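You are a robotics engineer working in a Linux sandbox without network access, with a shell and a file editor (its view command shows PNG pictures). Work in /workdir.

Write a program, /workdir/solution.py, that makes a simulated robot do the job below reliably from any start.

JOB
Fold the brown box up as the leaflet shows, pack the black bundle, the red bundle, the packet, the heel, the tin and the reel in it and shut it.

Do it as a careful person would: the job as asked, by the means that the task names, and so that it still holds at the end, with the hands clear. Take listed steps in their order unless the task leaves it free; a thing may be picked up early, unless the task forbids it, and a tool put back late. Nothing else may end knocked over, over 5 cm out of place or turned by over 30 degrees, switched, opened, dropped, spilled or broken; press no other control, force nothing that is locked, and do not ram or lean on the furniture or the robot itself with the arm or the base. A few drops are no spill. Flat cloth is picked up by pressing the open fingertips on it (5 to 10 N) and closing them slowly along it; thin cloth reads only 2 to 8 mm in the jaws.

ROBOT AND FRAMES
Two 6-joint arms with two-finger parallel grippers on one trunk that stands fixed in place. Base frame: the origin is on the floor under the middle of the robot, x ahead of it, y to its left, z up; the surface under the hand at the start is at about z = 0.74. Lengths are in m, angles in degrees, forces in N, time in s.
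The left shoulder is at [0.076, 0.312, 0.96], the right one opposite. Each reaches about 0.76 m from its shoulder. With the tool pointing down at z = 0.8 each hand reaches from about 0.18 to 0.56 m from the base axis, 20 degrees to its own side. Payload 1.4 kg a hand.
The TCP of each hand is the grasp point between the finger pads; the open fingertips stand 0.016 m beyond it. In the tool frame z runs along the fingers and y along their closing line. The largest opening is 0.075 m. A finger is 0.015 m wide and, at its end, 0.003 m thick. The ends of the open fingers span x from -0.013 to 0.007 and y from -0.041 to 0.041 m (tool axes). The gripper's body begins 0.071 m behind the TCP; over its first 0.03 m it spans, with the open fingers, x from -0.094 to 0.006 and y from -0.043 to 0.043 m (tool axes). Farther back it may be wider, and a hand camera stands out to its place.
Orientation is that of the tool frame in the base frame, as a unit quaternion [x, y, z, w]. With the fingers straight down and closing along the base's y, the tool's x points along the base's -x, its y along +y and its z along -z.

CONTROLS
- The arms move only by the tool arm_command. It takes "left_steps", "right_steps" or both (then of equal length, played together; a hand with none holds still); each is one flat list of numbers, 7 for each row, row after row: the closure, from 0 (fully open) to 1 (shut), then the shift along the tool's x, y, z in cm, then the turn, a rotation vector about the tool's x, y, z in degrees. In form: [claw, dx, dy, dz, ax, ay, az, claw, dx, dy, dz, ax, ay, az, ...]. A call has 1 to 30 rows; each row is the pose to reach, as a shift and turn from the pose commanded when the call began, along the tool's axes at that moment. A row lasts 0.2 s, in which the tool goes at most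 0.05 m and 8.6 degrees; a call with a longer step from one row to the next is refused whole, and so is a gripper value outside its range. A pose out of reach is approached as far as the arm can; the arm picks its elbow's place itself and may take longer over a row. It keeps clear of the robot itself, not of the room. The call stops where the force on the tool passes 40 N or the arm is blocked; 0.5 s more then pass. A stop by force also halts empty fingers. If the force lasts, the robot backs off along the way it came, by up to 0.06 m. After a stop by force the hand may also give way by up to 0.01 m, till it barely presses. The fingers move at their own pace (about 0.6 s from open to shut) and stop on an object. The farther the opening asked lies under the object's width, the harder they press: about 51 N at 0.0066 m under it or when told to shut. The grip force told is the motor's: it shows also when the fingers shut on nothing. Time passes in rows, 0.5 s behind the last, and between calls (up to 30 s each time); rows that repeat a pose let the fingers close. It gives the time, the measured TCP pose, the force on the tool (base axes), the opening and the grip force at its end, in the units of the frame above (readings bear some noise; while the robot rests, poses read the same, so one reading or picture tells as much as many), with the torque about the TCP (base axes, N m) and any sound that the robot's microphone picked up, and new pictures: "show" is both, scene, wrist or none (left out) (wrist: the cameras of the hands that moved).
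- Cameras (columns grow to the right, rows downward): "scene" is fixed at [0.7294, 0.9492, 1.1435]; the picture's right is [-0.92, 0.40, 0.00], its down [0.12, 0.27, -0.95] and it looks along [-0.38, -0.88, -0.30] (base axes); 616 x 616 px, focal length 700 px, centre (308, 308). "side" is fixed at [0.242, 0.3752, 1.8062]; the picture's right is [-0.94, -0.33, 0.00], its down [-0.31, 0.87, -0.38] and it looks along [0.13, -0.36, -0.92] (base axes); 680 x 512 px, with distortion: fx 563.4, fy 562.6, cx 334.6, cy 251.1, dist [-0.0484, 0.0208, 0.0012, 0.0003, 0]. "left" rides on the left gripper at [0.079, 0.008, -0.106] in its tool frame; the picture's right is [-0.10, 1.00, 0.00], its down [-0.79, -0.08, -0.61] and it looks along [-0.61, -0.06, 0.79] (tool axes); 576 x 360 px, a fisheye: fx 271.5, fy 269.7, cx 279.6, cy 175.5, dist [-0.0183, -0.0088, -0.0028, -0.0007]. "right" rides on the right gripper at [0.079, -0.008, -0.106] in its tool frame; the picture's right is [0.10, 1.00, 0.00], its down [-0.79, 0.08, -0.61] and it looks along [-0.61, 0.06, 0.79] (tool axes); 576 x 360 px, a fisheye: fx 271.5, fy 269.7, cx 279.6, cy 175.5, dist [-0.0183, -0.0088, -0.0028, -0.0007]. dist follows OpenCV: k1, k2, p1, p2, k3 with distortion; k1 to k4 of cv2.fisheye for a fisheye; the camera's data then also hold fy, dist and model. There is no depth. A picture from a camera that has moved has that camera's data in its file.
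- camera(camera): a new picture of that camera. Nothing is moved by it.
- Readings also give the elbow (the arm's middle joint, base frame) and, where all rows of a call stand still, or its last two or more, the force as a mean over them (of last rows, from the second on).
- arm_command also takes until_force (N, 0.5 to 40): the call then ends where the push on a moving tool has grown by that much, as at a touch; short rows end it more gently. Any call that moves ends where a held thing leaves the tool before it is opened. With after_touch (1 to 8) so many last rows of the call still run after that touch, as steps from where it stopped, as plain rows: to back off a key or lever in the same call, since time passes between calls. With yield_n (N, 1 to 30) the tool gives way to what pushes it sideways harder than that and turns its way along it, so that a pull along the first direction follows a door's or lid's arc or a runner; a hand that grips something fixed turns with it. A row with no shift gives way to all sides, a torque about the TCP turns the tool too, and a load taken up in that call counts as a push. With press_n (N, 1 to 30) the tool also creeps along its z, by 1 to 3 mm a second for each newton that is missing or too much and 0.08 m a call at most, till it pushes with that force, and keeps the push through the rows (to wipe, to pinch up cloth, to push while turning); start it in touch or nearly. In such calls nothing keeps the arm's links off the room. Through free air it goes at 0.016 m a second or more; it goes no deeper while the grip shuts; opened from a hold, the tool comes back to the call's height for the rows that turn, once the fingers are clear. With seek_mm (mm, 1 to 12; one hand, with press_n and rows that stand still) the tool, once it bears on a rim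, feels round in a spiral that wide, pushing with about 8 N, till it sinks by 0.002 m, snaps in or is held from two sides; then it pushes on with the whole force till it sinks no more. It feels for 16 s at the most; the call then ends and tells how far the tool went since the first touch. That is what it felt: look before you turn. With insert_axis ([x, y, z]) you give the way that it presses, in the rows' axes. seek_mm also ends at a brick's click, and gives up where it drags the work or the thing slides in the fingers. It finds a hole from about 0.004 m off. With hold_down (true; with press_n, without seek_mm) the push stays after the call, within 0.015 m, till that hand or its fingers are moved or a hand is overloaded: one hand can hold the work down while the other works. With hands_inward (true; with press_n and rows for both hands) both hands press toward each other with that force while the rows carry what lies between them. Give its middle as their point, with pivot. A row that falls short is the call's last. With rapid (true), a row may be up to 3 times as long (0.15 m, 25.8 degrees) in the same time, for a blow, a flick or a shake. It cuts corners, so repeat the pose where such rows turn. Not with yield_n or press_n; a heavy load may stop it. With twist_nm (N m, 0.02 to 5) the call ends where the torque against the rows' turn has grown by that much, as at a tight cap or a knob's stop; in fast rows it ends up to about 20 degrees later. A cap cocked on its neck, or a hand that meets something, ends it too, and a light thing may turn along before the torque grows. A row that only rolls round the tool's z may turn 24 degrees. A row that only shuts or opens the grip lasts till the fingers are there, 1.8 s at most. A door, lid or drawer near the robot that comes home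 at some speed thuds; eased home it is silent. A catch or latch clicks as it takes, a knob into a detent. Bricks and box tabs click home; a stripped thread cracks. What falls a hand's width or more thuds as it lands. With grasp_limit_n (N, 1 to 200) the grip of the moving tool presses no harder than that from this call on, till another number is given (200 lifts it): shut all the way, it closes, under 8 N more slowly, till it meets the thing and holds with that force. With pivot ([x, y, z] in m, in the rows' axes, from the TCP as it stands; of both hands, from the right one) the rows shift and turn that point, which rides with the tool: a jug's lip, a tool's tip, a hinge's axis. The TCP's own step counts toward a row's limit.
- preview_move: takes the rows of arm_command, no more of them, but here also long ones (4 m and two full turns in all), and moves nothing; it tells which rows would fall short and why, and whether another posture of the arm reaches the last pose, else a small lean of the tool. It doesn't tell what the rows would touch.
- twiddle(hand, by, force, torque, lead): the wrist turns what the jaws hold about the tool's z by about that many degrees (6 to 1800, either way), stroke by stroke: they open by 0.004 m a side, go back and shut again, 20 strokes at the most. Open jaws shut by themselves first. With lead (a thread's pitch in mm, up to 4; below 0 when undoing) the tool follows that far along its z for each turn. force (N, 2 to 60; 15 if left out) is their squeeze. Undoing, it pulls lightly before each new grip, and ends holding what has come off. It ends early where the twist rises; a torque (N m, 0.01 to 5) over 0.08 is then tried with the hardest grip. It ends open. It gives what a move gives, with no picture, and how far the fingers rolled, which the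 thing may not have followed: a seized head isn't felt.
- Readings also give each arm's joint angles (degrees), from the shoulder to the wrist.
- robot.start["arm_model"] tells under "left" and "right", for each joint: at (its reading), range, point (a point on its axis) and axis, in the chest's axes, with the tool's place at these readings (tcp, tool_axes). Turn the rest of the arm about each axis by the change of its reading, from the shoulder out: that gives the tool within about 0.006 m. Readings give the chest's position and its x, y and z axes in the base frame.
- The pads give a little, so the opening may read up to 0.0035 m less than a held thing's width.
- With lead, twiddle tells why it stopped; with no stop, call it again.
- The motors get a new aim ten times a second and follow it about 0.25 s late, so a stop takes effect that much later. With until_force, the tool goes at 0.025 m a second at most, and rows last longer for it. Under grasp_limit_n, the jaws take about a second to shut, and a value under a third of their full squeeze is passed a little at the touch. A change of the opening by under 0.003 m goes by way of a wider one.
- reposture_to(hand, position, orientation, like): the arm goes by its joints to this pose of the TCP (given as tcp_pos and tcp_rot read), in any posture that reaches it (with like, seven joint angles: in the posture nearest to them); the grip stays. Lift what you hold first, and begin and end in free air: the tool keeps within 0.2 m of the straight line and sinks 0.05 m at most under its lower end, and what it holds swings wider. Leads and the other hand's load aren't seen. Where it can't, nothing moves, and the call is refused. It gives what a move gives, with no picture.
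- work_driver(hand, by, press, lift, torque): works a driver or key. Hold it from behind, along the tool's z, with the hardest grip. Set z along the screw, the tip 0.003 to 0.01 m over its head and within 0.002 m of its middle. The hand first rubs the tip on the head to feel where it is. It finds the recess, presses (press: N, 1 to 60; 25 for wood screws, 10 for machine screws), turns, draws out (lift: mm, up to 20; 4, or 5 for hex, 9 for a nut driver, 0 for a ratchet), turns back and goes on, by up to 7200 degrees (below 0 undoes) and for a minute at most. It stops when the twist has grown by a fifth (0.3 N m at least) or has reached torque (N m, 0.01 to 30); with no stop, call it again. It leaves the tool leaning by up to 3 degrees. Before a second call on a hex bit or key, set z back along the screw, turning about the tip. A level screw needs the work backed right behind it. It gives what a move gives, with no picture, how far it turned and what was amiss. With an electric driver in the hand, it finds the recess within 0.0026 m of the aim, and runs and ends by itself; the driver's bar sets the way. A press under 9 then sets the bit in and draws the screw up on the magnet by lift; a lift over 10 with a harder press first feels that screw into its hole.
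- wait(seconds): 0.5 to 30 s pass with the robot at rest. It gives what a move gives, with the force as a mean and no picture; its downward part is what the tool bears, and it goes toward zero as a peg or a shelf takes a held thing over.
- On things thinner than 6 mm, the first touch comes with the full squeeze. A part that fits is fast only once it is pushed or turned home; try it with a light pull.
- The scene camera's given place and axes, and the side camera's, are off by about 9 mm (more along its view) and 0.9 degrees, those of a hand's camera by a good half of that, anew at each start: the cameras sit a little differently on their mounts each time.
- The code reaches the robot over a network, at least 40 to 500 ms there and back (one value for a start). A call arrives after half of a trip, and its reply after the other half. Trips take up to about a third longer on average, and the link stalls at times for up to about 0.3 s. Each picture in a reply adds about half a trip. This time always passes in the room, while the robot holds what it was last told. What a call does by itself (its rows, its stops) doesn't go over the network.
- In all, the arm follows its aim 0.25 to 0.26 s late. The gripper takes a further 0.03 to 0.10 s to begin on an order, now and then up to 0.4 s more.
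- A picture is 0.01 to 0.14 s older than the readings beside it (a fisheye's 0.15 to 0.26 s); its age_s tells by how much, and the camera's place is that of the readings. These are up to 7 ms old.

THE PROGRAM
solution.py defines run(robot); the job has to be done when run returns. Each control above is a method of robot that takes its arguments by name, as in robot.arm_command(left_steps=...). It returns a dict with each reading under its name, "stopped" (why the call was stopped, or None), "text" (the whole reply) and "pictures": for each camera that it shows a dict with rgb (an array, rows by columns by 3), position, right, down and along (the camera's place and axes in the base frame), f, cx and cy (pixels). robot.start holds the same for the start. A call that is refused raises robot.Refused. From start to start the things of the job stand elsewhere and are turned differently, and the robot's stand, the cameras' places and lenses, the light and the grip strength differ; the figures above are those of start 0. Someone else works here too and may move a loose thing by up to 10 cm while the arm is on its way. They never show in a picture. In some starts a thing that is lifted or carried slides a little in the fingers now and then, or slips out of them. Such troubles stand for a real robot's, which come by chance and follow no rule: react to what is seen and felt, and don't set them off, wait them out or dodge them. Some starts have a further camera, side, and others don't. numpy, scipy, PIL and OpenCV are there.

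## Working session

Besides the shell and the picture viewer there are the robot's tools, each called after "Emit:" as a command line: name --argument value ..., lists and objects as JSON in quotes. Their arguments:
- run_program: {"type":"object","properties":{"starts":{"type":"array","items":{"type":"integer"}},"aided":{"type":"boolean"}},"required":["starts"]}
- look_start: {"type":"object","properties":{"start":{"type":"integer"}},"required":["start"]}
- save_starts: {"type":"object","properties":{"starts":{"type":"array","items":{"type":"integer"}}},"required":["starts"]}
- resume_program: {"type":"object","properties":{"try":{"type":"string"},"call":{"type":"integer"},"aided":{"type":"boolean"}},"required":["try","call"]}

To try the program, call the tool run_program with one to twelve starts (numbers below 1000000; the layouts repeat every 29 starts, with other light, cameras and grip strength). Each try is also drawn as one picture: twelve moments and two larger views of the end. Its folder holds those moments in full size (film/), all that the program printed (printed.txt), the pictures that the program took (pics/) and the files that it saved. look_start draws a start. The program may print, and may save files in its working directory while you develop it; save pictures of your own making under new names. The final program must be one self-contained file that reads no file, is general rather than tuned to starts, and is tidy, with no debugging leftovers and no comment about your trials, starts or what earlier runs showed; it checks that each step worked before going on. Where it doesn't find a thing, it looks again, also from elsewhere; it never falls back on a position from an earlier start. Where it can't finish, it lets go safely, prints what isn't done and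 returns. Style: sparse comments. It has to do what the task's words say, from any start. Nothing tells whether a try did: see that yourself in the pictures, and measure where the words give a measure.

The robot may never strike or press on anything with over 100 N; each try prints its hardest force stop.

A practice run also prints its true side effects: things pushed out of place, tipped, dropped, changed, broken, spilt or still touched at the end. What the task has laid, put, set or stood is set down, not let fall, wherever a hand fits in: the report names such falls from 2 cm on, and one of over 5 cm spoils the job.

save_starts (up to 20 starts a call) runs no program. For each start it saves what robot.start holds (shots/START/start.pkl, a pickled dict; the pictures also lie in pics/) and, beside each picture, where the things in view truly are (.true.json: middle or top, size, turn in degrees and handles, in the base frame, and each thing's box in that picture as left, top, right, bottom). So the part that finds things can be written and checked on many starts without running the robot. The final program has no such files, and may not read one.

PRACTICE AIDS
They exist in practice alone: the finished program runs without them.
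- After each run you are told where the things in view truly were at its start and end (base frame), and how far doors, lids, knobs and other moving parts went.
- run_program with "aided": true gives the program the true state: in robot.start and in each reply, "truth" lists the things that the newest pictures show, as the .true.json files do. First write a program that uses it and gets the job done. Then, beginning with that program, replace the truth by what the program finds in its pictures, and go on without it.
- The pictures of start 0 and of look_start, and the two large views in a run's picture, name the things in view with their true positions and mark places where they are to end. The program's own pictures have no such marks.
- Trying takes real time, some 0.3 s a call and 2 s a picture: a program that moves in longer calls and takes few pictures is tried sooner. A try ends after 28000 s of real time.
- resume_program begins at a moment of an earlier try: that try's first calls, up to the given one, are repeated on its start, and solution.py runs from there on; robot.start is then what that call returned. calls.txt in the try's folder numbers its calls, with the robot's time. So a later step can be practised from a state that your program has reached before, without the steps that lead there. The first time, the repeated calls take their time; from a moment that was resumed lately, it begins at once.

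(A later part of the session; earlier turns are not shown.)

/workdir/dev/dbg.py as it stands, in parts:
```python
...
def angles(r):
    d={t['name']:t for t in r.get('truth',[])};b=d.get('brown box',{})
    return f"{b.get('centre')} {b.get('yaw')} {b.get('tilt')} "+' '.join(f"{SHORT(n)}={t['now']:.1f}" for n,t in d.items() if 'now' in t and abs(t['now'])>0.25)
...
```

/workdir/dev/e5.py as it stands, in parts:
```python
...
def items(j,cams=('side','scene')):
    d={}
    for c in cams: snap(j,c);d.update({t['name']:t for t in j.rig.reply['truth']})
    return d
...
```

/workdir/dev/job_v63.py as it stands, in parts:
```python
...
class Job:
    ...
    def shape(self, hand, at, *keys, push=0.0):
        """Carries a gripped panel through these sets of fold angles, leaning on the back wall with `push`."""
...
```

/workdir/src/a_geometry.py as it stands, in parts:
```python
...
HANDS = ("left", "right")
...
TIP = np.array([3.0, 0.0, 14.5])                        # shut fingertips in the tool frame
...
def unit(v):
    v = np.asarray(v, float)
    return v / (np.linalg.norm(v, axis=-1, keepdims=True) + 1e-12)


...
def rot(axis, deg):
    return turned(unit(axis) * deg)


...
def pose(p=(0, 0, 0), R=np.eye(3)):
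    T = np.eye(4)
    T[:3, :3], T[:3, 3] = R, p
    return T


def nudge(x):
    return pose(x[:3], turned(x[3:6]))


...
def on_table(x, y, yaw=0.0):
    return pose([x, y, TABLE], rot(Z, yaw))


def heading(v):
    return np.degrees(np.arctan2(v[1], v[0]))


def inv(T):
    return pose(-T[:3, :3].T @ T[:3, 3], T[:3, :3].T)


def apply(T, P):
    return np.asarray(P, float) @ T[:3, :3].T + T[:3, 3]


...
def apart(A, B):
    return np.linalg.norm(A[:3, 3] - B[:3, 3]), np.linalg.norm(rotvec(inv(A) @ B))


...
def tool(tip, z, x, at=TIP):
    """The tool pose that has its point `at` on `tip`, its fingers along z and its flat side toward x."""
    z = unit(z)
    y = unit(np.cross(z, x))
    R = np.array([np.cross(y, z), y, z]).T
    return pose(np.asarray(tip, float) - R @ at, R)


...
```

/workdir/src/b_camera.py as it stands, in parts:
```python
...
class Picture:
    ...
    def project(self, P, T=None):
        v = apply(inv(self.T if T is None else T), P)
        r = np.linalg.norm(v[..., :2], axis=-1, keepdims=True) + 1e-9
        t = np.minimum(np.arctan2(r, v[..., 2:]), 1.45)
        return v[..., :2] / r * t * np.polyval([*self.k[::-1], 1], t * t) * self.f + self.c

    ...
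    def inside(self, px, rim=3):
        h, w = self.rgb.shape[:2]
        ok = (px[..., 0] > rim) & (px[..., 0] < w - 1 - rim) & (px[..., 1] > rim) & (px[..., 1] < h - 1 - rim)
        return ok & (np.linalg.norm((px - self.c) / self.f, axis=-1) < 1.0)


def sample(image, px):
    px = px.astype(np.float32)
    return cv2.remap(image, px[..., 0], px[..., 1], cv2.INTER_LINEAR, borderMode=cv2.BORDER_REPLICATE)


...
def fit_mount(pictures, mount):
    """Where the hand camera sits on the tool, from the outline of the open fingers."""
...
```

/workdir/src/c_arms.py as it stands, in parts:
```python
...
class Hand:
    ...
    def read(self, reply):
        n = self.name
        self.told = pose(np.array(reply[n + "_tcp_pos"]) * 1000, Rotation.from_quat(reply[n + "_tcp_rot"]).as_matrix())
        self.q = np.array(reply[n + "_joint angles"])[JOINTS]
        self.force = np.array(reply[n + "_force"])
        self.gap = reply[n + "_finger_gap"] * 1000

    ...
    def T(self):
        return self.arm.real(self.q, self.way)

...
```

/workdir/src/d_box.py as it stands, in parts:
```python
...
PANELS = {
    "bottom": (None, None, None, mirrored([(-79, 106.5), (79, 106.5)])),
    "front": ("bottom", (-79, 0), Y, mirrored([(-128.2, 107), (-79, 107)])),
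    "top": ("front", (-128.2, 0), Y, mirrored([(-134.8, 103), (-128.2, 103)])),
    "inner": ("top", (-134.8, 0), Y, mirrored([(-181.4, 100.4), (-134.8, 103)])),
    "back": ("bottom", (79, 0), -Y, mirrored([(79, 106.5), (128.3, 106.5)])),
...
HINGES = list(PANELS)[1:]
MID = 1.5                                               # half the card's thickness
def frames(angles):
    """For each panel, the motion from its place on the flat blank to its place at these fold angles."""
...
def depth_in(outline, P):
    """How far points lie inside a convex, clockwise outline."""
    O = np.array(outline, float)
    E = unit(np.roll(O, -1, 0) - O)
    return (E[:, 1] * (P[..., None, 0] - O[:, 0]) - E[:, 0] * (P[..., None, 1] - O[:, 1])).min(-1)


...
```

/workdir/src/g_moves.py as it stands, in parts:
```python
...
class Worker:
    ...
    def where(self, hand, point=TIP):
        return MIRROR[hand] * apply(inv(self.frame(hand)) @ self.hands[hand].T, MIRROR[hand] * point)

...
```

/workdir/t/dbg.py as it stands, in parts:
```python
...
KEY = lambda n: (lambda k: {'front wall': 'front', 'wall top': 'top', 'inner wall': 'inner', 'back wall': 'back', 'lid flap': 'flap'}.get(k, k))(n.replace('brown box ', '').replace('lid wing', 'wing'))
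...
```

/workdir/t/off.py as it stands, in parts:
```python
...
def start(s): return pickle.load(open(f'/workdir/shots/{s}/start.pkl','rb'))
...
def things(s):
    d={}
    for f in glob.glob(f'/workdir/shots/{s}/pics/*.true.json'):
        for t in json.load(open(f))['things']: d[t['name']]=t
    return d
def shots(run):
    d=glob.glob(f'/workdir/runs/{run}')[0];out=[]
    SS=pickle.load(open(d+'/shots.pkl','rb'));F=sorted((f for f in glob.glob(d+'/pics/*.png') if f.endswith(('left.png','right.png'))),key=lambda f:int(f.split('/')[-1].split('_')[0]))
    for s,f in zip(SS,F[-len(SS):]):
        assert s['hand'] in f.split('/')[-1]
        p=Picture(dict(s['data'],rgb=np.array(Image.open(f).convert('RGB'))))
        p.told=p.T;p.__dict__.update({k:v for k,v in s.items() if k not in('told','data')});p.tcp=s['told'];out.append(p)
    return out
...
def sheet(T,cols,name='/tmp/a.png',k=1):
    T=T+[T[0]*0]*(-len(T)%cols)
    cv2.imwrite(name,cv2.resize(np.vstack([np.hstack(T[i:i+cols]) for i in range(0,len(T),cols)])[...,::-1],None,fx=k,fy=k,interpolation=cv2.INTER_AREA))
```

View /tmp/a.png

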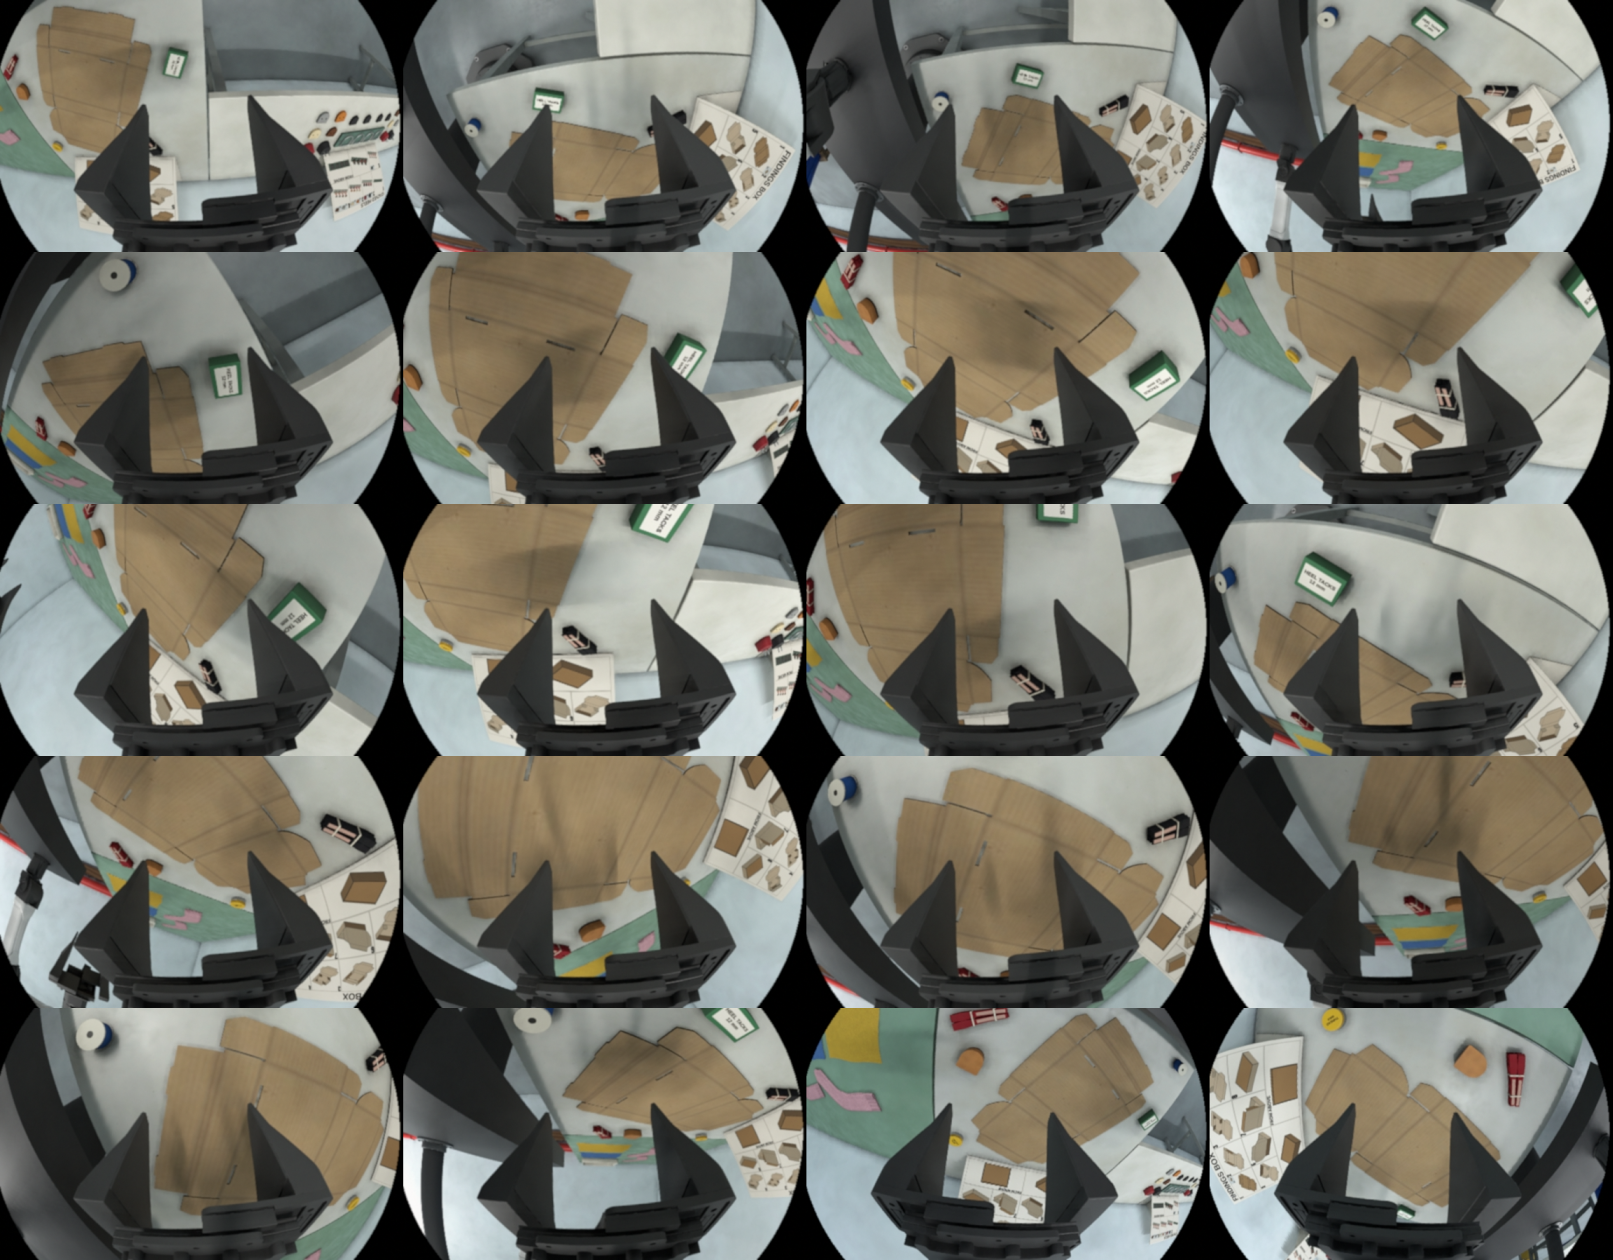

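```bash
cd /workdir; cat > /tmp/t.py <<'E'
exec(open('/workdir/t/off.py').read())
im=np.full((900,1300,3),255,np.uint8)
f=lambda u,v:(int(500+u*330),int(450-v*280))
for g in np.arange(-1.5,2.1,.5):
    cv2.line(im,f(g,-2),f(g,2),(220,220,220));cv2.line(im,f(-2,g),f(3,g),(220,220,220));cv2.putText(im,str(g),f(g,-1.55),0,.4,(0,0,0));cv2.putText(im,str(g),f(-1.5,g),0,.4,(0,0,0))
for s in (0,2,7,11,14,23):
    S=shots(f'073_start{s}')
    for h in HANDS:
        P=[p for p in S if p.hand==h][:4];px=np.concatenate([cv2.blur(p.rgb,(2,2))[:230:2,40:-40:2].reshape(-1,3) for p in P]).astype(float)+3
        L=np.log(px);c=L[:,[0,2]]-L[:,[1]];g=(np.abs(c).max(1)<.15)&(px[:,1]>120);w=np.median(c[g],0)
        k=(np.abs(c-w-[.23,-.4])<[.12,.17]).all(1)&(px[:,1]>60)
        print(s,h,'white',w.round(2)*100,np.median(px[g,1]),'card',(np.percentile(c[k]-w,[10,50,90],0).T*100).round(),np.percentile(px[k,1],[5,50,95]))
        ok=px.max(1)>50
        for a,b in zip((c-w)[ok][::2],px[ok][::2]):
            if np.abs(a).max()>.12 or np.random.rand()<.05: cv2.circle(im,f(*a),0,tuple(int(x) for x in b[::-1]))
cv2.imwrite('/tmp/a.png',im)
E
python3 /tmp/t.py
```

```text
0 left white [-4. -4.] 157.0 card [[ 16.  17.  21.]
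 [-27. -24. -23.]] [ 79.  91. 109.]
0 right white [-6.  0.] 161.0 card [[ 16.  17.  23.]
 [-31. -24. -23.]] [ 82. 102. 118.]
2 left white [-1. -4.] 160.0 card [[ 16.  17.  19.]
 [-26. -24. -23.]] [ 83. 103. 124.]
2 right white [-2. -4.] 173.0 card [[ 16.  17.  21.]
 [-28. -24. -23.]] [101. 116. 136.]
7 left white [-2. -5.] 179.0 card [[ 16.  17.  18.]
 [-26. -24. -23.]] [ 98. 120. 137.]
7 right white [-4. -2.] 177.0 card [[ 15.  16.  20.]
 [-27. -24. -23.]] [110. 131. 143.]
11 left white [-3. -5.] 172.0 card [[ 16.  17.  19.]
 [-26. -24. -23.]] [ 85. 108. 122.]
11 right white [ 3. -6.] 150.0 card [[ 16.  18.  19.]
 [-26. -24. -23.]] [ 83. 101. 111.]
14 left white [-2. -4.] 138.0 card [[ 16.  18.  19.]
 [-26. -24. -23.]] [71. 86. 98.]
14 right white [-13.   3.] 182.0 card [[ 14.  20.  34.]
 [-44. -30. -23.]] [ 89. 112. 134.]
23 left white [-2. -8.] 171.0 card [[ 17.  18.  21.]
 [-28. -24. -23.]] [ 90. 117. 129.]
23 right white [ 0. -9.] 165.0 card [[ 17.  18.  19.]
 [-26. -24. -23.]] [ 91. 116. 127.]
```

View /tmp/a.png

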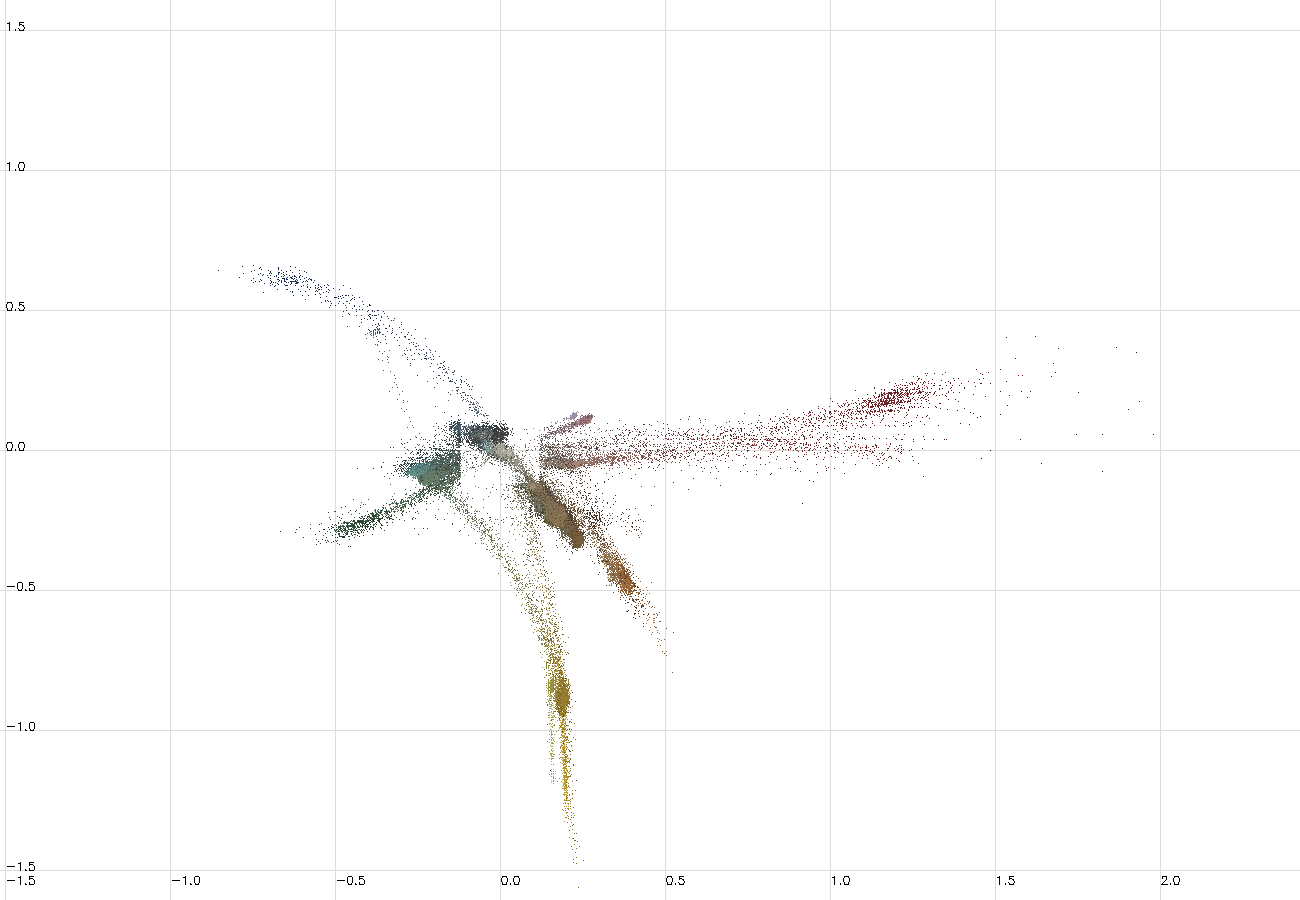

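```bash
cd /workdir; cat >> t/off.py <<'E'
def old_shots(run):
    S=pickle.load(open(glob.glob(f'/workdir/runs/{run}*/shots.pkl')[0],'rb'));out=[];A=dict.fromkeys(HINGES,0.);B=None
    for i,s in enumerate(S):
        near=[t for u in S if abs(u['call']-s['call'])<=3 and all(apart(u['hands'][h][0],s['hands'][h][0])[0]<1 for h in HANDS) for t in u['truth']]
        known=set()
        for t in near:
            if 'now' in t: A[KEY(t['name'])]=t['now'];known.add(KEY(t['name']))
            if t['name']=='brown box': b=t;B=pose(np.array(b['centre'])*1000,rot(Z,b['yaw']+90)@rot(Y,-b['tilt']*(b['tilt']>3)))@pose(-1.2*Z);known.add('box')
        if s['C'] is not None:
            p=Picture(s['pic']);p.T=s['C'];p.hand=s['cam'];p.A=dict(A);p.B=B;p.known=known;p.call=s['call'];p.truth={t['name']:t for t in s['truth']};p.gap=s['hands'][p.hand][1];p.tool=s['hands'][p.hand][0];out.append(p)
    return out
E
cat > /tmp/t.py <<'E'
exec(open('/workdir/t/off.py').read())
S=old_shots('072')
print([(i,p.hand[0],p.call) for i,p in enumerate(S)])
sheet([cv2.resize(S[i].rgb,None,fx=1.6,fy=1.6,interpolation=cv2.INTER_CUBIC) for i in (3,4,5,7,9,49)],2)
E
python3 /tmp/t.py
```

```text
[(0, 'l', 62), (1, 'r', 63), (2, 'l', 87), (3, 'l', 106), (4, 'r', 107), (5, 'r', 109), (6, 'l', 154), (7, 'r', 165), (8, 'r', 178), (9, 'l', 194), (10, 'l', 205), (11, 'l', 212), (12, 'l', 231), (13, 'r', 232), (14, 'l', 235), (15, 'l', 237), (16, 'l', 242), (17, 'l', 246), (18, 'l', 249), (19, 'l', 251), (20, 'l', 256), (21, 'l', 260), (22, 'l', 263), (23, 'l', 268), (24, 'l', 272), (25, 'l', 274), (26, 'l', 279), (27, 'l', 283), (28, 'r', 287), (29, 'r', 289), (30, 'r', 294), (31, 'r', 298), (32, 'r', 301), (33, 'r', 306), (34, 'r', 310), (35, 'r', 312), (36, 'r', 317), (37, 'r', 321), (38, 'r', 324), (39, 'r',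 330), (40, 'r', 334), (41, 'r', 336), (42, 'r', 342), (43, 'r', 346), (44, 'l', 350), (45, 'r', 351), (46, 'l', 395), (47, 'r', 396), (48, 'l', 428), (49, 'r', 429), (50, 'r', 467)]
```

View /tmp/a.png

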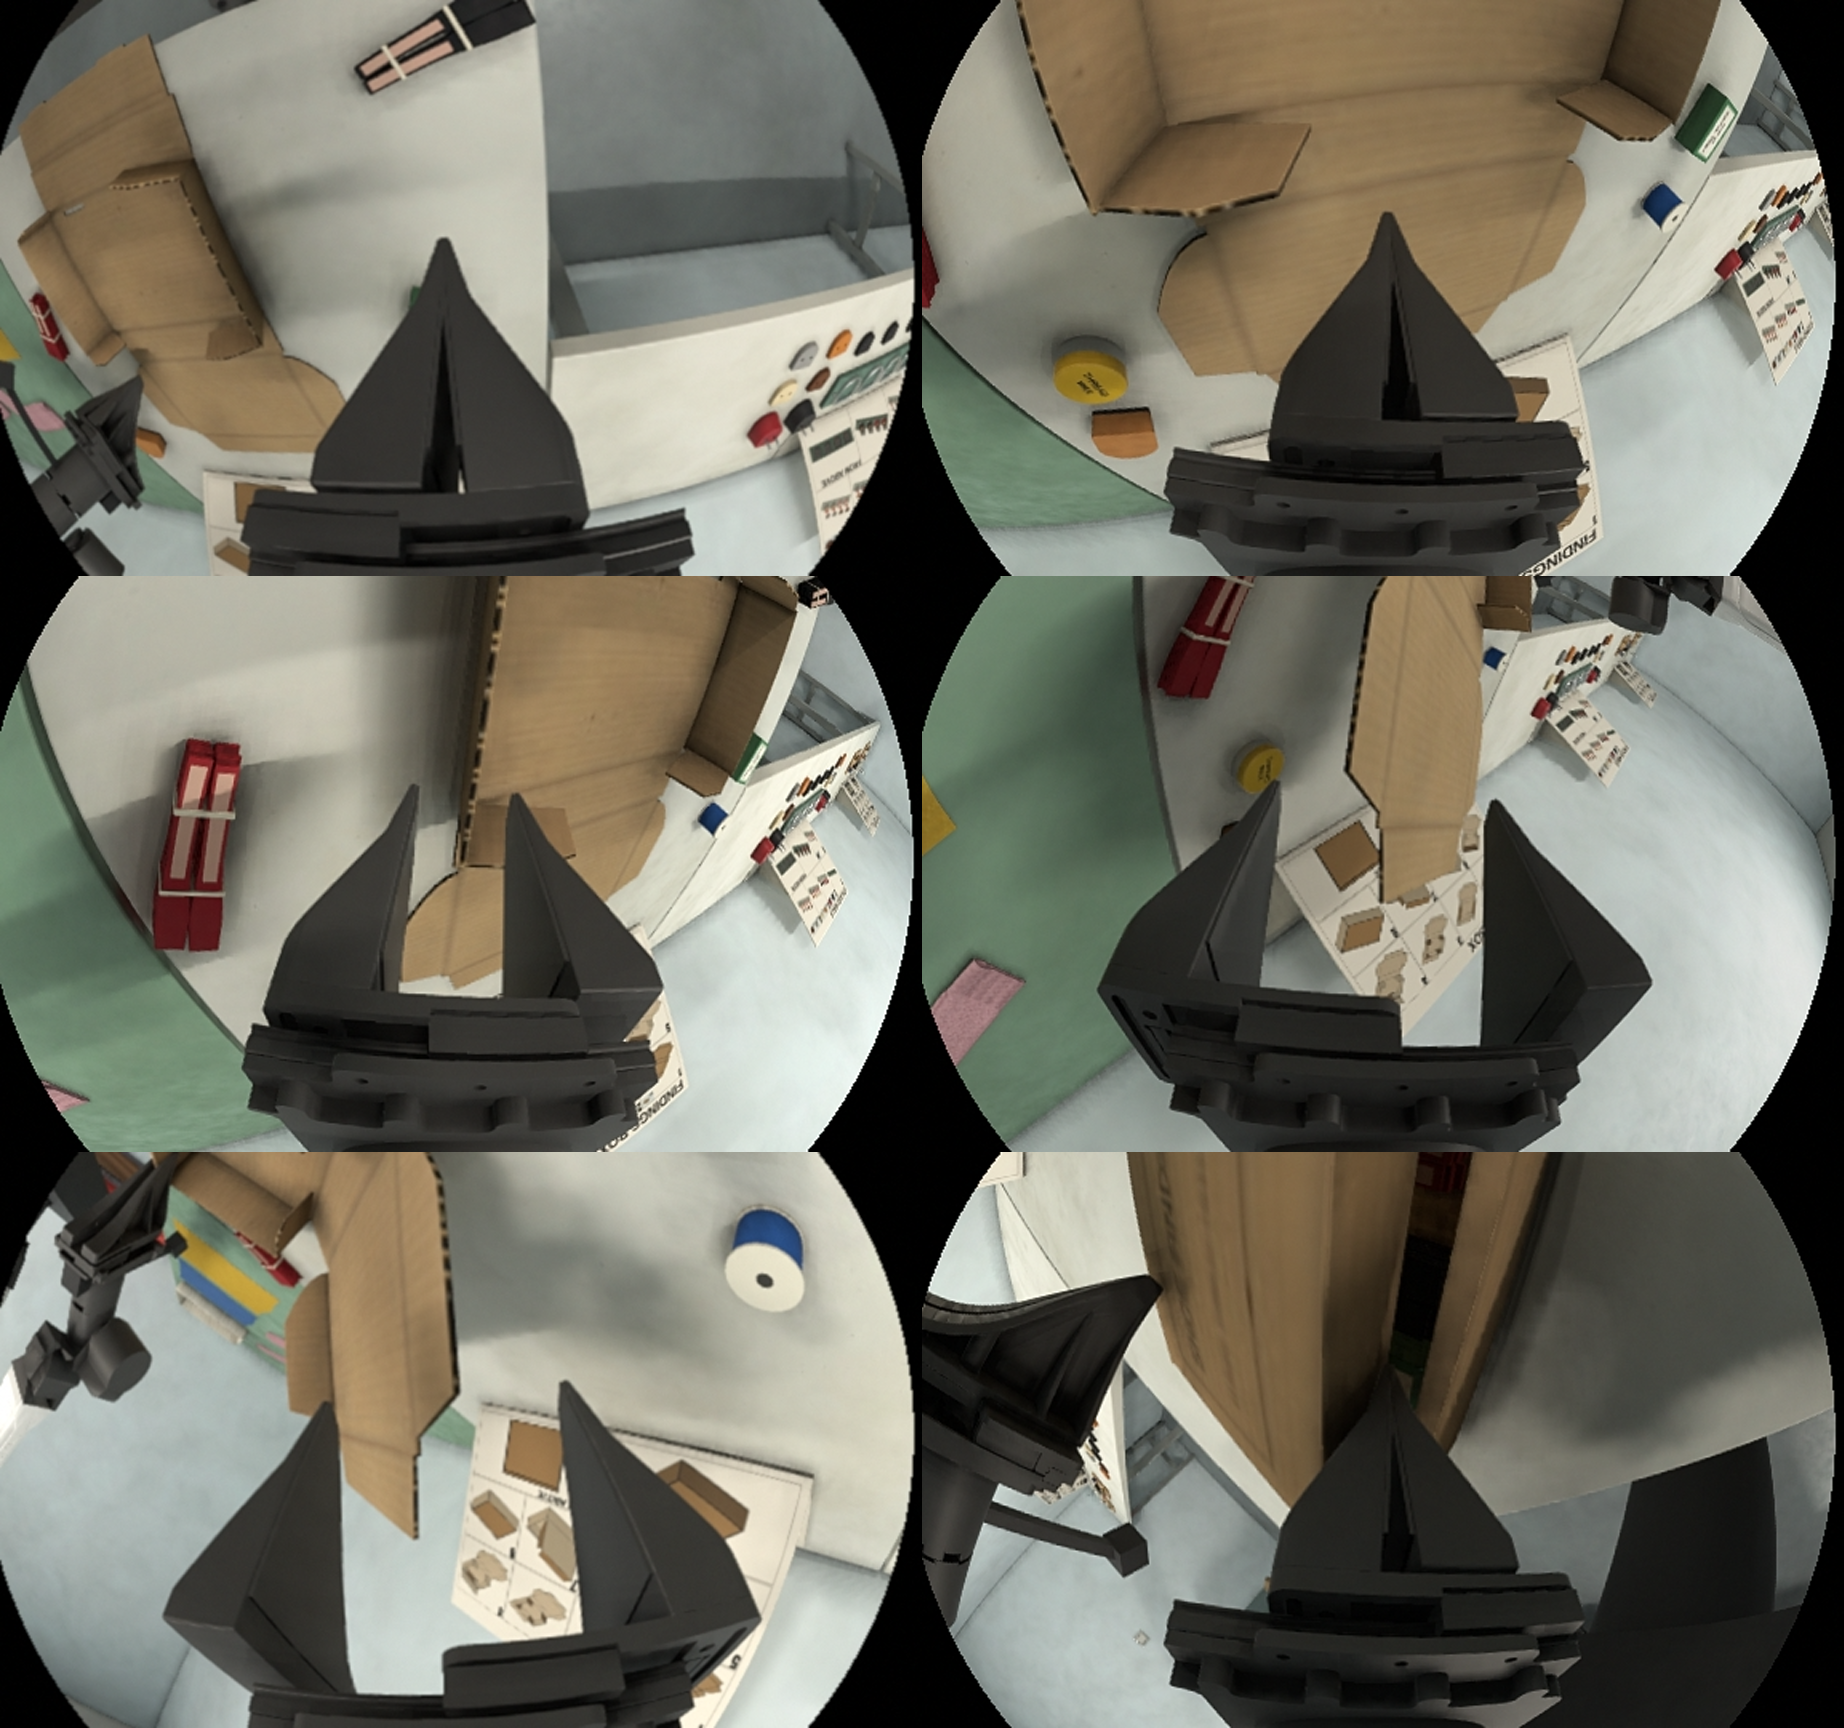

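```bash
cd /workdir; python3 - <<'E'
s=open('src/b_camera.py').read()
s=s.replace('''def sample(image, px):''','''    def develop(self, white, mount):
        """Adds the white-balanced tint, the brightness, how card-like each pixel is and where the gripper isn't."""
        logs = np.log(cv2.GaussianBlur(self.rgb.astype(np.float32), (0, 0), 0.6) + 3)
        self.tint = (logs[..., ::2] - logs[..., 1:2] - white).astype(np.float32)
        self.light = logs[..., 1]
        brown, stray = self.tint @ CARD / (CARD @ CARD), np.abs(self.tint @ unit(CARD[::-1] * [1, -1]))
        self.card = (ramp(brown, 0.1, 0.8) * ramp(brown, 2.1, 1.7) * ramp(stray, 0.13, 0.07)).astype(np.float32)
        hidden = np.zeros(self.light.shape, np.uint8)
        for s in (1, -1):
            for part in zip(FINGER_SHADOW[:-1], FINGER_SHADOW[1:]):
                P = [(x, s * (self.gap / 2 + y), z) for z, back, half in part for x, y in ((7, 0), (7, half), (back, 0))]
                cv2.fillConvexPoly(hidden, cv2.convexHull(np.int32(self.project(P, mount))), 1)
        cv2.fillPoly(hidden, [np.int32(self.project(BODY_SHADOW, mount))], 1)
        rows, columns = np.indices(hidden.shape)
        self.free = (self.inside(np.stack([columns, rows], -1)) & (cv2.dilate(hidden, np.ones((7, 7))) == 0)
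                     ).astype(np.float32)


CARD = np.array([0.165, -0.215])                        # tint: logs of red and of blue over green
FINGER_SHADOW = [(15, -3, 3), (0, -16, 5.5), (-20, -28, 10.5), (-50, -60, 23), (-62, -90, 25)]
BODY_SHADOW = [(7, y, -57) for y in range(-54, 55, 18)] + [(7, 54, -140), (7, 0, -140), (7, -54, -140)]


def ramp(v, zero, one):
    return np.clip((v - zero) / (one - zero), 0, 1)


def sample(image, px):''')
s=s.replace('''        return ok & (np.linalg.norm((px - self.c) / self.f, axis=-1) < 1.0)


    def develop''','''        return ok & (np.linalg.norm((px - self.c) / self.f, axis=-1) < 1.0)

    def develop''')
s=s.replace('''    px = px.astype(np.float32)
    return cv2.remap(image, px[..., 0], px[..., 1], cv2.INTER_LINEAR, borderMode=cv2.BORDER_REPLICATE)''','''    grid = px.reshape(len(px), -1, 2).astype(np.float32)
    return cv2.remap(image, grid, None, cv2.INTER_LINEAR).reshape(px.shape[:-1] + image.shape[2:])''')
open('src/b_camera.py','w').write(s)
E
cat > src/e_track.py <<'E'


# ---- seeing the box

def edge_pieces():
    """Short pieces of all cut edges and creases: panel, middle, half length along the edge, whether a crease."""
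    def on_crease(name, p):
        _, at, axis, _ = PANELS[name]
        return np.linalg.norm(np.cross(p - [*at, MID], axis)) < 0.5

    out = []
    for i, (name, (parent, _, _, outline)) in enumerate(PANELS.items()):
        corners = np.c_[outline, np.full(len(outline), MID)]
        for a, b in zip(corners, np.roll(corners, -1, 0)):
            count = int(np.linalg.norm(b - a) / 15 + 0.4)
            for p in (a + (b - a) * (k + 0.5) / count for k in range(count)):
                if not any(PANELS[child][0] == name and on_crease(child, p) for child in HINGES):
                    tab = p[0] < -181 and 45 < abs(p[1]) < 75
                    out.append((i, p - 2.9 * tab * X, (b - a) / count / 2, bool(parent) and on_crease(name, p)))
    return map(np.array, zip(*out))


def hangs_on(panel, hinge):
    return panel is not None and (panel == hinge or hangs_on(PANELS[panel][0], hinge))


PIECE_PANEL, PIECE_AT, PIECE_HALF, PIECE_CREASE = edge_pieces()
CARRIES = np.array([[hangs_on(panel, hinge) for hinge in HINGES] for panel in PANELS])
OFFSETS = np.arange(-12, 12.01, 0.5)


class Shape:
    """The box's panels and edges in the room."""

    def __init__(self, box, angles):
        self.frames = np.array([box @ F for F in frames(angles).values()])
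        R, p = self.frames[PIECE_PANEL, :3, :3], self.frames[PIECE_PANEL, :3, 3]
        self.at, self.half = (R @ PIECE_AT[..., None])[..., 0] + p, (R @ PIECE_HALF[..., None])[..., 0]
        self.normal = R[..., 2]
        self.pivots = np.array([apply(F, [*PANELS[n][1], MID]) for n, F in zip(HINGES, self.frames[1:])])
        self.axes = np.array([F[:3, :3] @ PANELS[n][2] for n, F in zip(HINGES, self.frames[1:])])

    def hit(self, eye, P):
        """How far from the eye the rays through these points first meet a panel."""
        rays, first = unit(P - eye), np.full(P.shape[:-1], np.inf)
        for F, (_, _, _, outline) in zip(self.frames, PANELS.values()):
            origin, along = apply(inv(F), eye), rays @ F[:3, :3]
            far = (MID - origin[2]) / (along[..., 2] + 1e-9)
            met = (far > 0) & (depth_in(outline, origin + along * far[..., None]) > -0.5)
            first = np.where(met, np.minimum(first, far), first)
        return first

    def surface(self, step=22):
        grid = np.stack(np.meshgrid(np.arange(-176, 320, step), np.arange(-143, 150, step), MID), -1).reshape(-1, 3)
        return np.concatenate([apply(F, grid[depth_in(panel[3], grid) > 3])
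                               for F, panel in zip(self.frames, PANELS.values())])


class Edges:
    """The pieces of edge that a camera should see: outline against the room, or a line between card and card."""

    def __init__(self, picture, camera, shape, among=True):
        eye = camera[:3, 3]
        view = shape.at - eye
        across = unit(np.cross(view, shape.half))
        beside = np.stack([0 * across, 4.5 * across, -4.5 * across])
        hit = shape.hit(eye, shape.at + beside)
        plus, minus = np.isfinite(hit[1:])
        px = picture.project(shape.at, camera)
        keep = among & (hit[0] > np.linalg.norm(view, axis=1) - 2.5) & (plus | minus) & picture.inside(px)
        keep &= np.linalg.norm(np.cross(unit(view), unit(shape.half)), axis=1) > 0.15
        self.picture, self.index, self.outline = picture, np.flatnonzero(keep), (plus != minus)[keep]
        across = (across * np.where(plus & ~minus, -1, 1)[:, None])[keep]
        thick = MID * np.where(PIECE_CREASE[keep], 1, np.abs((shape.normal[keep] * across).sum(1)))
        self.at = shape.at[keep] + across * (thick * self.outline)[:, None]
        self.px = picture.project(self.at[:, None] + shape.half[keep, None] * np.linspace(-0.7, 0.7, 4)[:, None], camera)
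        along = unit(self.px[:, -1] - self.px[:, 0])
        normal = np.c_[along[:, 1], -along[:, 0]]
        moved = picture.project(self.at[:, None] + np.r_[np.eye(3) * 0.1, np.zeros((1, 3))], camera)
        slope = ((moved[:, :3] - moved[:, 3:]) * normal[:, None]).sum(-1) / 0.1
        self.scale = np.abs((slope * across).sum(1))
        sign = np.sign((slope * across).sum(1))[:, None]
        self.normal, self.slope, self.width = normal * sign, slope * sign, thick * self.scale

    def profile(self, image, offsets):
        px = self.px[:, :, None] + self.normal[:, None, None] * offsets[:, None, :, None]
        return sample(image, px).mean(1)

    def score(self, offsets):
        """From 0 to 1, how much each piece looks like its edge when shifted across by these pixels."""
        picture = self.picture
        span = np.maximum(np.where(self.outline, 0, self.width) + 1.1, np.abs(offsets[:, 1:2] - offsets[:, :1])[:, 0])
        span = span[:, None]
        inner, outer = (self.profile(picture.card, offsets + s * (span + 1.5)) for s in (-1, 1))
        near, far = (self.profile(picture.card, offsets + s * span) for s in (-1, 1))
        a, b, c = (self.profile(picture.light, offsets + s * span) for s in (-1, 0, 1))
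        outline = np.clip(near - far, 0, 1) * ramp(inner, 0.3, 0.7) * ramp(outer, 0.7, 0.3)
        contrast = np.abs(a - c) + 2 * np.maximum(np.minimum(a, c) - b, 0)
        line = contrast / (contrast + 0.15) * ramp(np.maximum(inner, outer), 0.3, 0.7)
        line *= ramp(np.where(a > c, inner, outer), 0.3, 0.7)
        return np.where(self.outline[:, None], outline, line) * (self.profile(picture.free, offsets) > 0.9)


class Sighting:
    """Fits the box's pose, its fold angles and a small error of each camera's pose to pictures."""

    def __init__(self, pictures, box, angles, box_sigma, angle_sigma, camera_sigma):
        self.pictures, self.start = pictures, (box, np.array([angles[n] for n in HINGES]))
        self.sigma = np.r_[box_sigma, [angle_sigma[n] for n in HINGES], np.tile(camera_sigma, len(pictures))]
        self.set(np.zeros(len(self.sigma)))

    def set(self, x):
        self.x = x
        self.box = self.start[0] @ nudge(x[:6])
        self.angles = dict(zip(HINGES, self.start[1] + x[6:20]))
        self.cameras = [pose(p.tip) @ nudge(e) @ pose(-p.tip) @ p.T for p, e in zip(self.pictures, x[20:].reshape(-1, 6))]
        self.shape = Shape(self.box, self.angles)

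    def edges(self, among=True):
        return [Edges(p, camera, self.shape, among) for p, camera in zip(self.pictures, self.cameras)]

    def jacobian(self, i, edges):
        g, P, R = edges.slope, edges.at, self.start[0][:3, :3]
        J = np.zeros((len(g), len(self.x)))
        J[:, :6] = np.c_[g @ R, np.radians(np.cross(P - self.box[:3, 3], g)) @ R]
        swing = np.cross(self.shape.axes, P[:, None] - self.shape.pivots)
        J[:, 6:20] = np.radians((swing * g[:, None]).sum(-1)) * CARRIES[PIECE_PANEL[edges.index]]
        J[:, 20 + 6 * i:26 + 6 * i] = -np.c_[g, np.radians(np.cross(P - self.pictures[i].tip, g))]
        return J

    def refine(self, rounds=12, spread=None):
        """Matches edges within a window that narrows as the fit gets surer."""
        prior = np.diag(1 / self.sigma ** 2)
        window = np.diag(self.sigma ** 2) if spread is None else spread
        for _ in range(rounds):
            H, b, matched, expected = prior.copy(), -prior @ self.x, 0, 0
            for i, edges in enumerate(self.edges()):
                if not len(edges.index):
                    continue
                J = self.jacobian(i, edges)
                noise = np.where(edges.outline, 0.35 + 0.3 * edges.scale, 0.5 + 0.9 * edges.scale)
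                doubt = np.sqrt(np.minimum(((J @ window) * J).sum(1), 900) + noise ** 2)
                offsets = OFFSETS * np.maximum(doubt / 4.5, 0.4)[:, None]
                near = np.exp(-0.5 * (offsets / doubt[:, None]) ** 2)
                weight = edges.score(offsets) ** 3 * near + 1e-9
                total = weight.sum(1)
                shift = (weight * offsets).sum(1) / total
                spreading = (weight * (offsets - shift[:, None]) ** 2).sum(1) / total
                sure = weight.max(1) / (weight.max(1) + np.where(edges.outline, 0.03, 0.02))
                w = sure / (noise ** 2 + 0.5 * spreading + 0.15 * doubt ** 2) * np.clip(1 - spreading / doubt ** 2, 0.1, 1)
                H += J.T @ (J * w[:, None])
                b += J.T @ (w * shift)
                clear = edges.outline & (sample(edges.picture.free, edges.px).min(1) > 0.9)
                matched, expected = matched + (sure[clear] > 0.6).sum(), expected + clear.sum()
            self.covariance = np.linalg.inv(H)
            self.set(self.x + self.covariance @ b)
            window = 0.4 * window + 0.6 * self.covariance
        self.matched, self.share = matched, matched / max(expected, 1)
        self.doubt = dict(zip(HINGES, np.sqrt(np.diag(self.covariance))[6:20]))
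        return self


def search_box(pictures, box, angles, reach, turn):
    """The place on the table near `box` at which most of the box's surface falls on card in the pictures."""
    points = Shape(pose(0 * Z, rot(Z, -heading(box[:3, 0])) @ box[:3, :3]), angles).surface()
    votes = [cv2.blur(np.where(p.light > np.log(60), 2 * p.card - 1, p.card) * p.free, (5, 5)) for p in pictures]
    random = np.random.default_rng(0)
    middle, spread = np.array([*box[:2, 3], heading(box[:3, 0])]), np.array([reach, reach, turn], float) / 2
    for count in (900, 300, 300, 200, 200, 200):
        tries = middle + spread * random.normal(size=(count, 3))
        P = np.array([apply(pose([x, y, box[2, 3]], rot(Z, yaw)), points) for x, y, yaw in tries])
        score = sum(sample(vote, p.project(P)).sum(1) for p, vote in zip(pictures, votes))
        best = tries[np.argsort(-score)[:12]]
        middle, spread = best.mean(0), 1.3 * best.std(0) + 0.1 * spread
    return pose([*middle[:2], box[2, 3]], rot(Z, middle[2] - heading(box[:3, 0])) @ box[:3, :3])
E
cat >> t/off.py <<'E'
def white_of(P):
    c=np.concatenate([np.log(cv2.blur(p.rgb,(3,3))[:230:2,40:-40:2].reshape(-1,3)+3.) for p in P]);t=c[:,::2]-c[:,1:2];t=t[c[:,1]>np.log(60)]
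    m=CARD.copy()
    for r in (.16,.1,.06,.04,.04): m=np.median(t[np.linalg.norm(t-m,axis=1)<r],0)
    return m-CARD
def draw_fit(F,i=0,k=2):
    p=F.pictures[i];im=cv2.resize(p.rgb,None,fx=k,fy=k,interpolation=cv2.INTER_CUBIC);im[cv2.resize(p.free,None,fx=k,fy=k)<.5]//=2
    e=F.edges()[i]
    if len(e.index):
        sc=e.score(np.tile([-.7,0,.7],(len(e.index),1))).max(1)
        for px,o,s in zip(e.px,e.outline,sc):
            u=np.int32(((px+.5)*k-.5)*16);cv2.line(im,tuple(map(int,u[0])),tuple(map(int,u[-1])),((0,200,0) if o else (0,80,255)) if s>.35 else ((255,0,0) if o else (255,0,255)),1,cv2.LINE_AA,4)
    return im
E
cat > /tmp/t.py <<'E'
exec(open('/workdir/t/off.py').read())
import time
FLAT=dict.fromkeys(HINGES,0.);T=[]
for s in (0,2,7,11,14,23):
    S=shots(f'073_start{s}');st=start(s)
    for h in HANDS:
        P=[p for p in S if p.hand==h];m0=Hand(h,st).mount;m=fit_mount(P,m0);w=white_of(P)
        for p in P: p.tool=p.T@inv(m0);p.T=p.tool@m;p.tip=apply(p.tool,TIP);p.develop(w,m)
        print(s,h,w.round(3)*100,apart(m,m0))
    t=time.time();B=search_box(S[:8],on_table(400,0),FLAT,200,60);b=things(s)['brown box'];print(B[:2,3],heading(B[:3,0]),b['centre'],b['yaw']+90,time.time()-t)
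    t=time.time();o=[]
    for p in S:
        F=Sighting([p],B,FLAT,[.01]*6,dict.fromkeys(HINGES,.01),[15,15,15,3,3,3]).refine();o.append(f'{F.matched}/{F.share:.1f}')
        if s==7 and len(T)<6 and p.hand=='left' and S.index(p)%4==0: T.append(draw_fit(F,k=1.6))
    print(*o,time.time()-t)
sheet(T,2)
E
python3 /tmp/t.py
```

```text
0 left [-3.4 -4.7] (np.float64(8.774483586288893), np.float64(0.5632374528435248))
0 right [-5.9 -0.8] (np.float64(3.7779357269882006), np.float64(0.3935673088563497))
[303.9  14.7] -4.402242304339401 [0.304, 0.002, 0.741] -3.0 0.989006519317627
59/1.0 62/1.0 54/1.0 50/1.0 53/0.9 58/1.0 79/0.8 78/0.8 36/0.6 36/1.0 41/1.0 43/1.0 51/1.0 45/1.0 39/1.0 57/1.0 56/1.0 36/1.0 62/1.0 50/1.0 59/1.0 86/1.0 82/0.9 43/0.7 40/1.0 45/1.0 45/1.0 51/1.0 44/1.0 44/1.0 56/1.0 58/1.0 36/1.0 62/1.0 51/1.0 52/0.9 93/1.0 79/0.8 13.931399583816528
2 left [-0.5 -6.2] (np.float64(6.190236693294949), np.float64(0.32985450478552847))
2 right [-1.7 -5.3] (np.float64(8.596749207047116), np.float64(0.6305866372772164))
[405.5  24.2] 34.62401704304227 [0.409, 0.034, 0.741] 31.0 1.470120906829834
87/1.0 74/1.0 45/1.0 33/1.0 79/1.0 39/1.0 93/1.0 87/1.0 33/0.9 37/1.0 57/1.0 47/1.0 45/0.9 47/1.0 47/1.0 56/1.0 47/1.0 25/1.0 32/1.0 35/1.0 30/1.0 50/1.0 87/1.0 46/1.0 56/1.0 64/1.0 53/1.0 65/1.0 44/0.9 45/1.0 41/1.0 65/1.0 56/1.0 57/1.0 56/1.0 68/1.0 87/1.0 90/1.0 15.889668226242065
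7 left [-1.7 -7. ] (np.float64(5.121414106057515), np.float64(0.4655797002258109))
7 right [-3.8 -4.1] (np.float64(2.2862692541290413), np.float64(0.4573994732508613))
[419.5 -38.4] -31.058678946738542 [0.41, -0.048, 0.741] -26.0 1.495706558227539
72/1.0 86/1.0 20/1.0 54/1.0 47/1.0 83/1.0 81/1.0 94/1.0 39/1.0 54/1.0 61/1.0 54/1.0 65/1.0 39/1.0 42/1.0 36/1.0 66/1.0 55/1.0 55/1.0 52/1.0 68/0.9 86/1.0 86/1.0 35/1.0 35/1.0 54/0.9 48/1.0 45/0.9 46/1.0 45/1.0 57/1.0 48/1.0 25/1.0 36/1.0 35/1.0 33/1.0 50/1.0 82/1.0 15.60993504524231
11 left [-2.3 -6.3] (np.float64(4.413352297757259), np.float64(0.49629941267843525))
11 right [ 3.3 -7.6] (np.float64(0.7839060598113969), np.float64(0.47498779298388394))
[427.1 -13.9] 0.24050984794595648 [0.445, -0.01, 0.741] 0.0 1.396458387374878
82/1.0 84/1.0 28/0.8 55/1.0 67/1.0 82/1.0 85/1.0 90/1.0 27/0.6 42/1.0 36/1.0 46/1.0 46/0.9 52/1.0 27/1.0 34/1.0 54/1.0 46/1.0 49/1.0 41/1.0 52/1.0 72/0.9 87/1.0 40/1.0 40/1.0 51/1.0 46/1.0 55/0.9 55/1.0 27/1.0 42/1.0 53/1.0 48/1.0 47/1.0 42/1.0 41/1.0 69/0.9 91/1.0 15.790839433670044
14 left [-1.2 -6.2] (np.float64(1.174360736111691), np.float64(0.5984024692966886))
14 right [-16.5   3.4] (np.float64(5.8027756430047095), np.float64(0.7372309700455251))
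[373.6 -36.6] 2.606822906039883 [0.372, -0.05, 0.741] 3.0 1.0490829944610596
71/1.0 69/1.0 25/0.9 56/1.0 50/1.0 77/1.0 85/1.0 87/1.0 44/1.0 35/1.0 43/1.0 46/1.0 65/0.9 46/1.0 40/1.0 42/0.9 67/1.0 43/1.0 60/1.0 48/1.0 45/1.0 83/0.9 87/1.0 40/1.0 25/1.0 39/1.0 42/1.0 46/1.0 47/1.0 24/1.0 48/1.0 47/1.0 37/1.0 43/1.0 40/1.0 31/1.0 53/0.9 85/1.0 9.851807355880737
23 left [-1.6 -8.9] (np.float64(9.183039353666468), np.float64(0.5154662880974483))
23 right [  1.  -10.7] (np.float64(4.074302253594128), np.float64(0.5856954753354447))
[ 423.8 -117.9] -1.8881756992876826 [0.429, -0.105, 0.741] -1.0 0.8202428817749023
64/1.0 75/1.0 18/1.0 79/1.0 49/0.9 91/1.0 78/1.0 79/1.0 34/1.0 47/1.0 58/1.0 59/1.0 68/0.9 46/1.0 42/1.0 24/1.0 79/1.0 55/1.0 56/0.9 60/1.0 62/1.0 86/0.9 80/1.0 36/0.9 30/1.0 43/0.9 42/1.0 48/0.9 52/1.0 43/1.0 63/1.0 40/1.0 34/1.0 40/1.0 28/1.0 38/1.0 47/0.9 77/1.0 11.784627437591553
```

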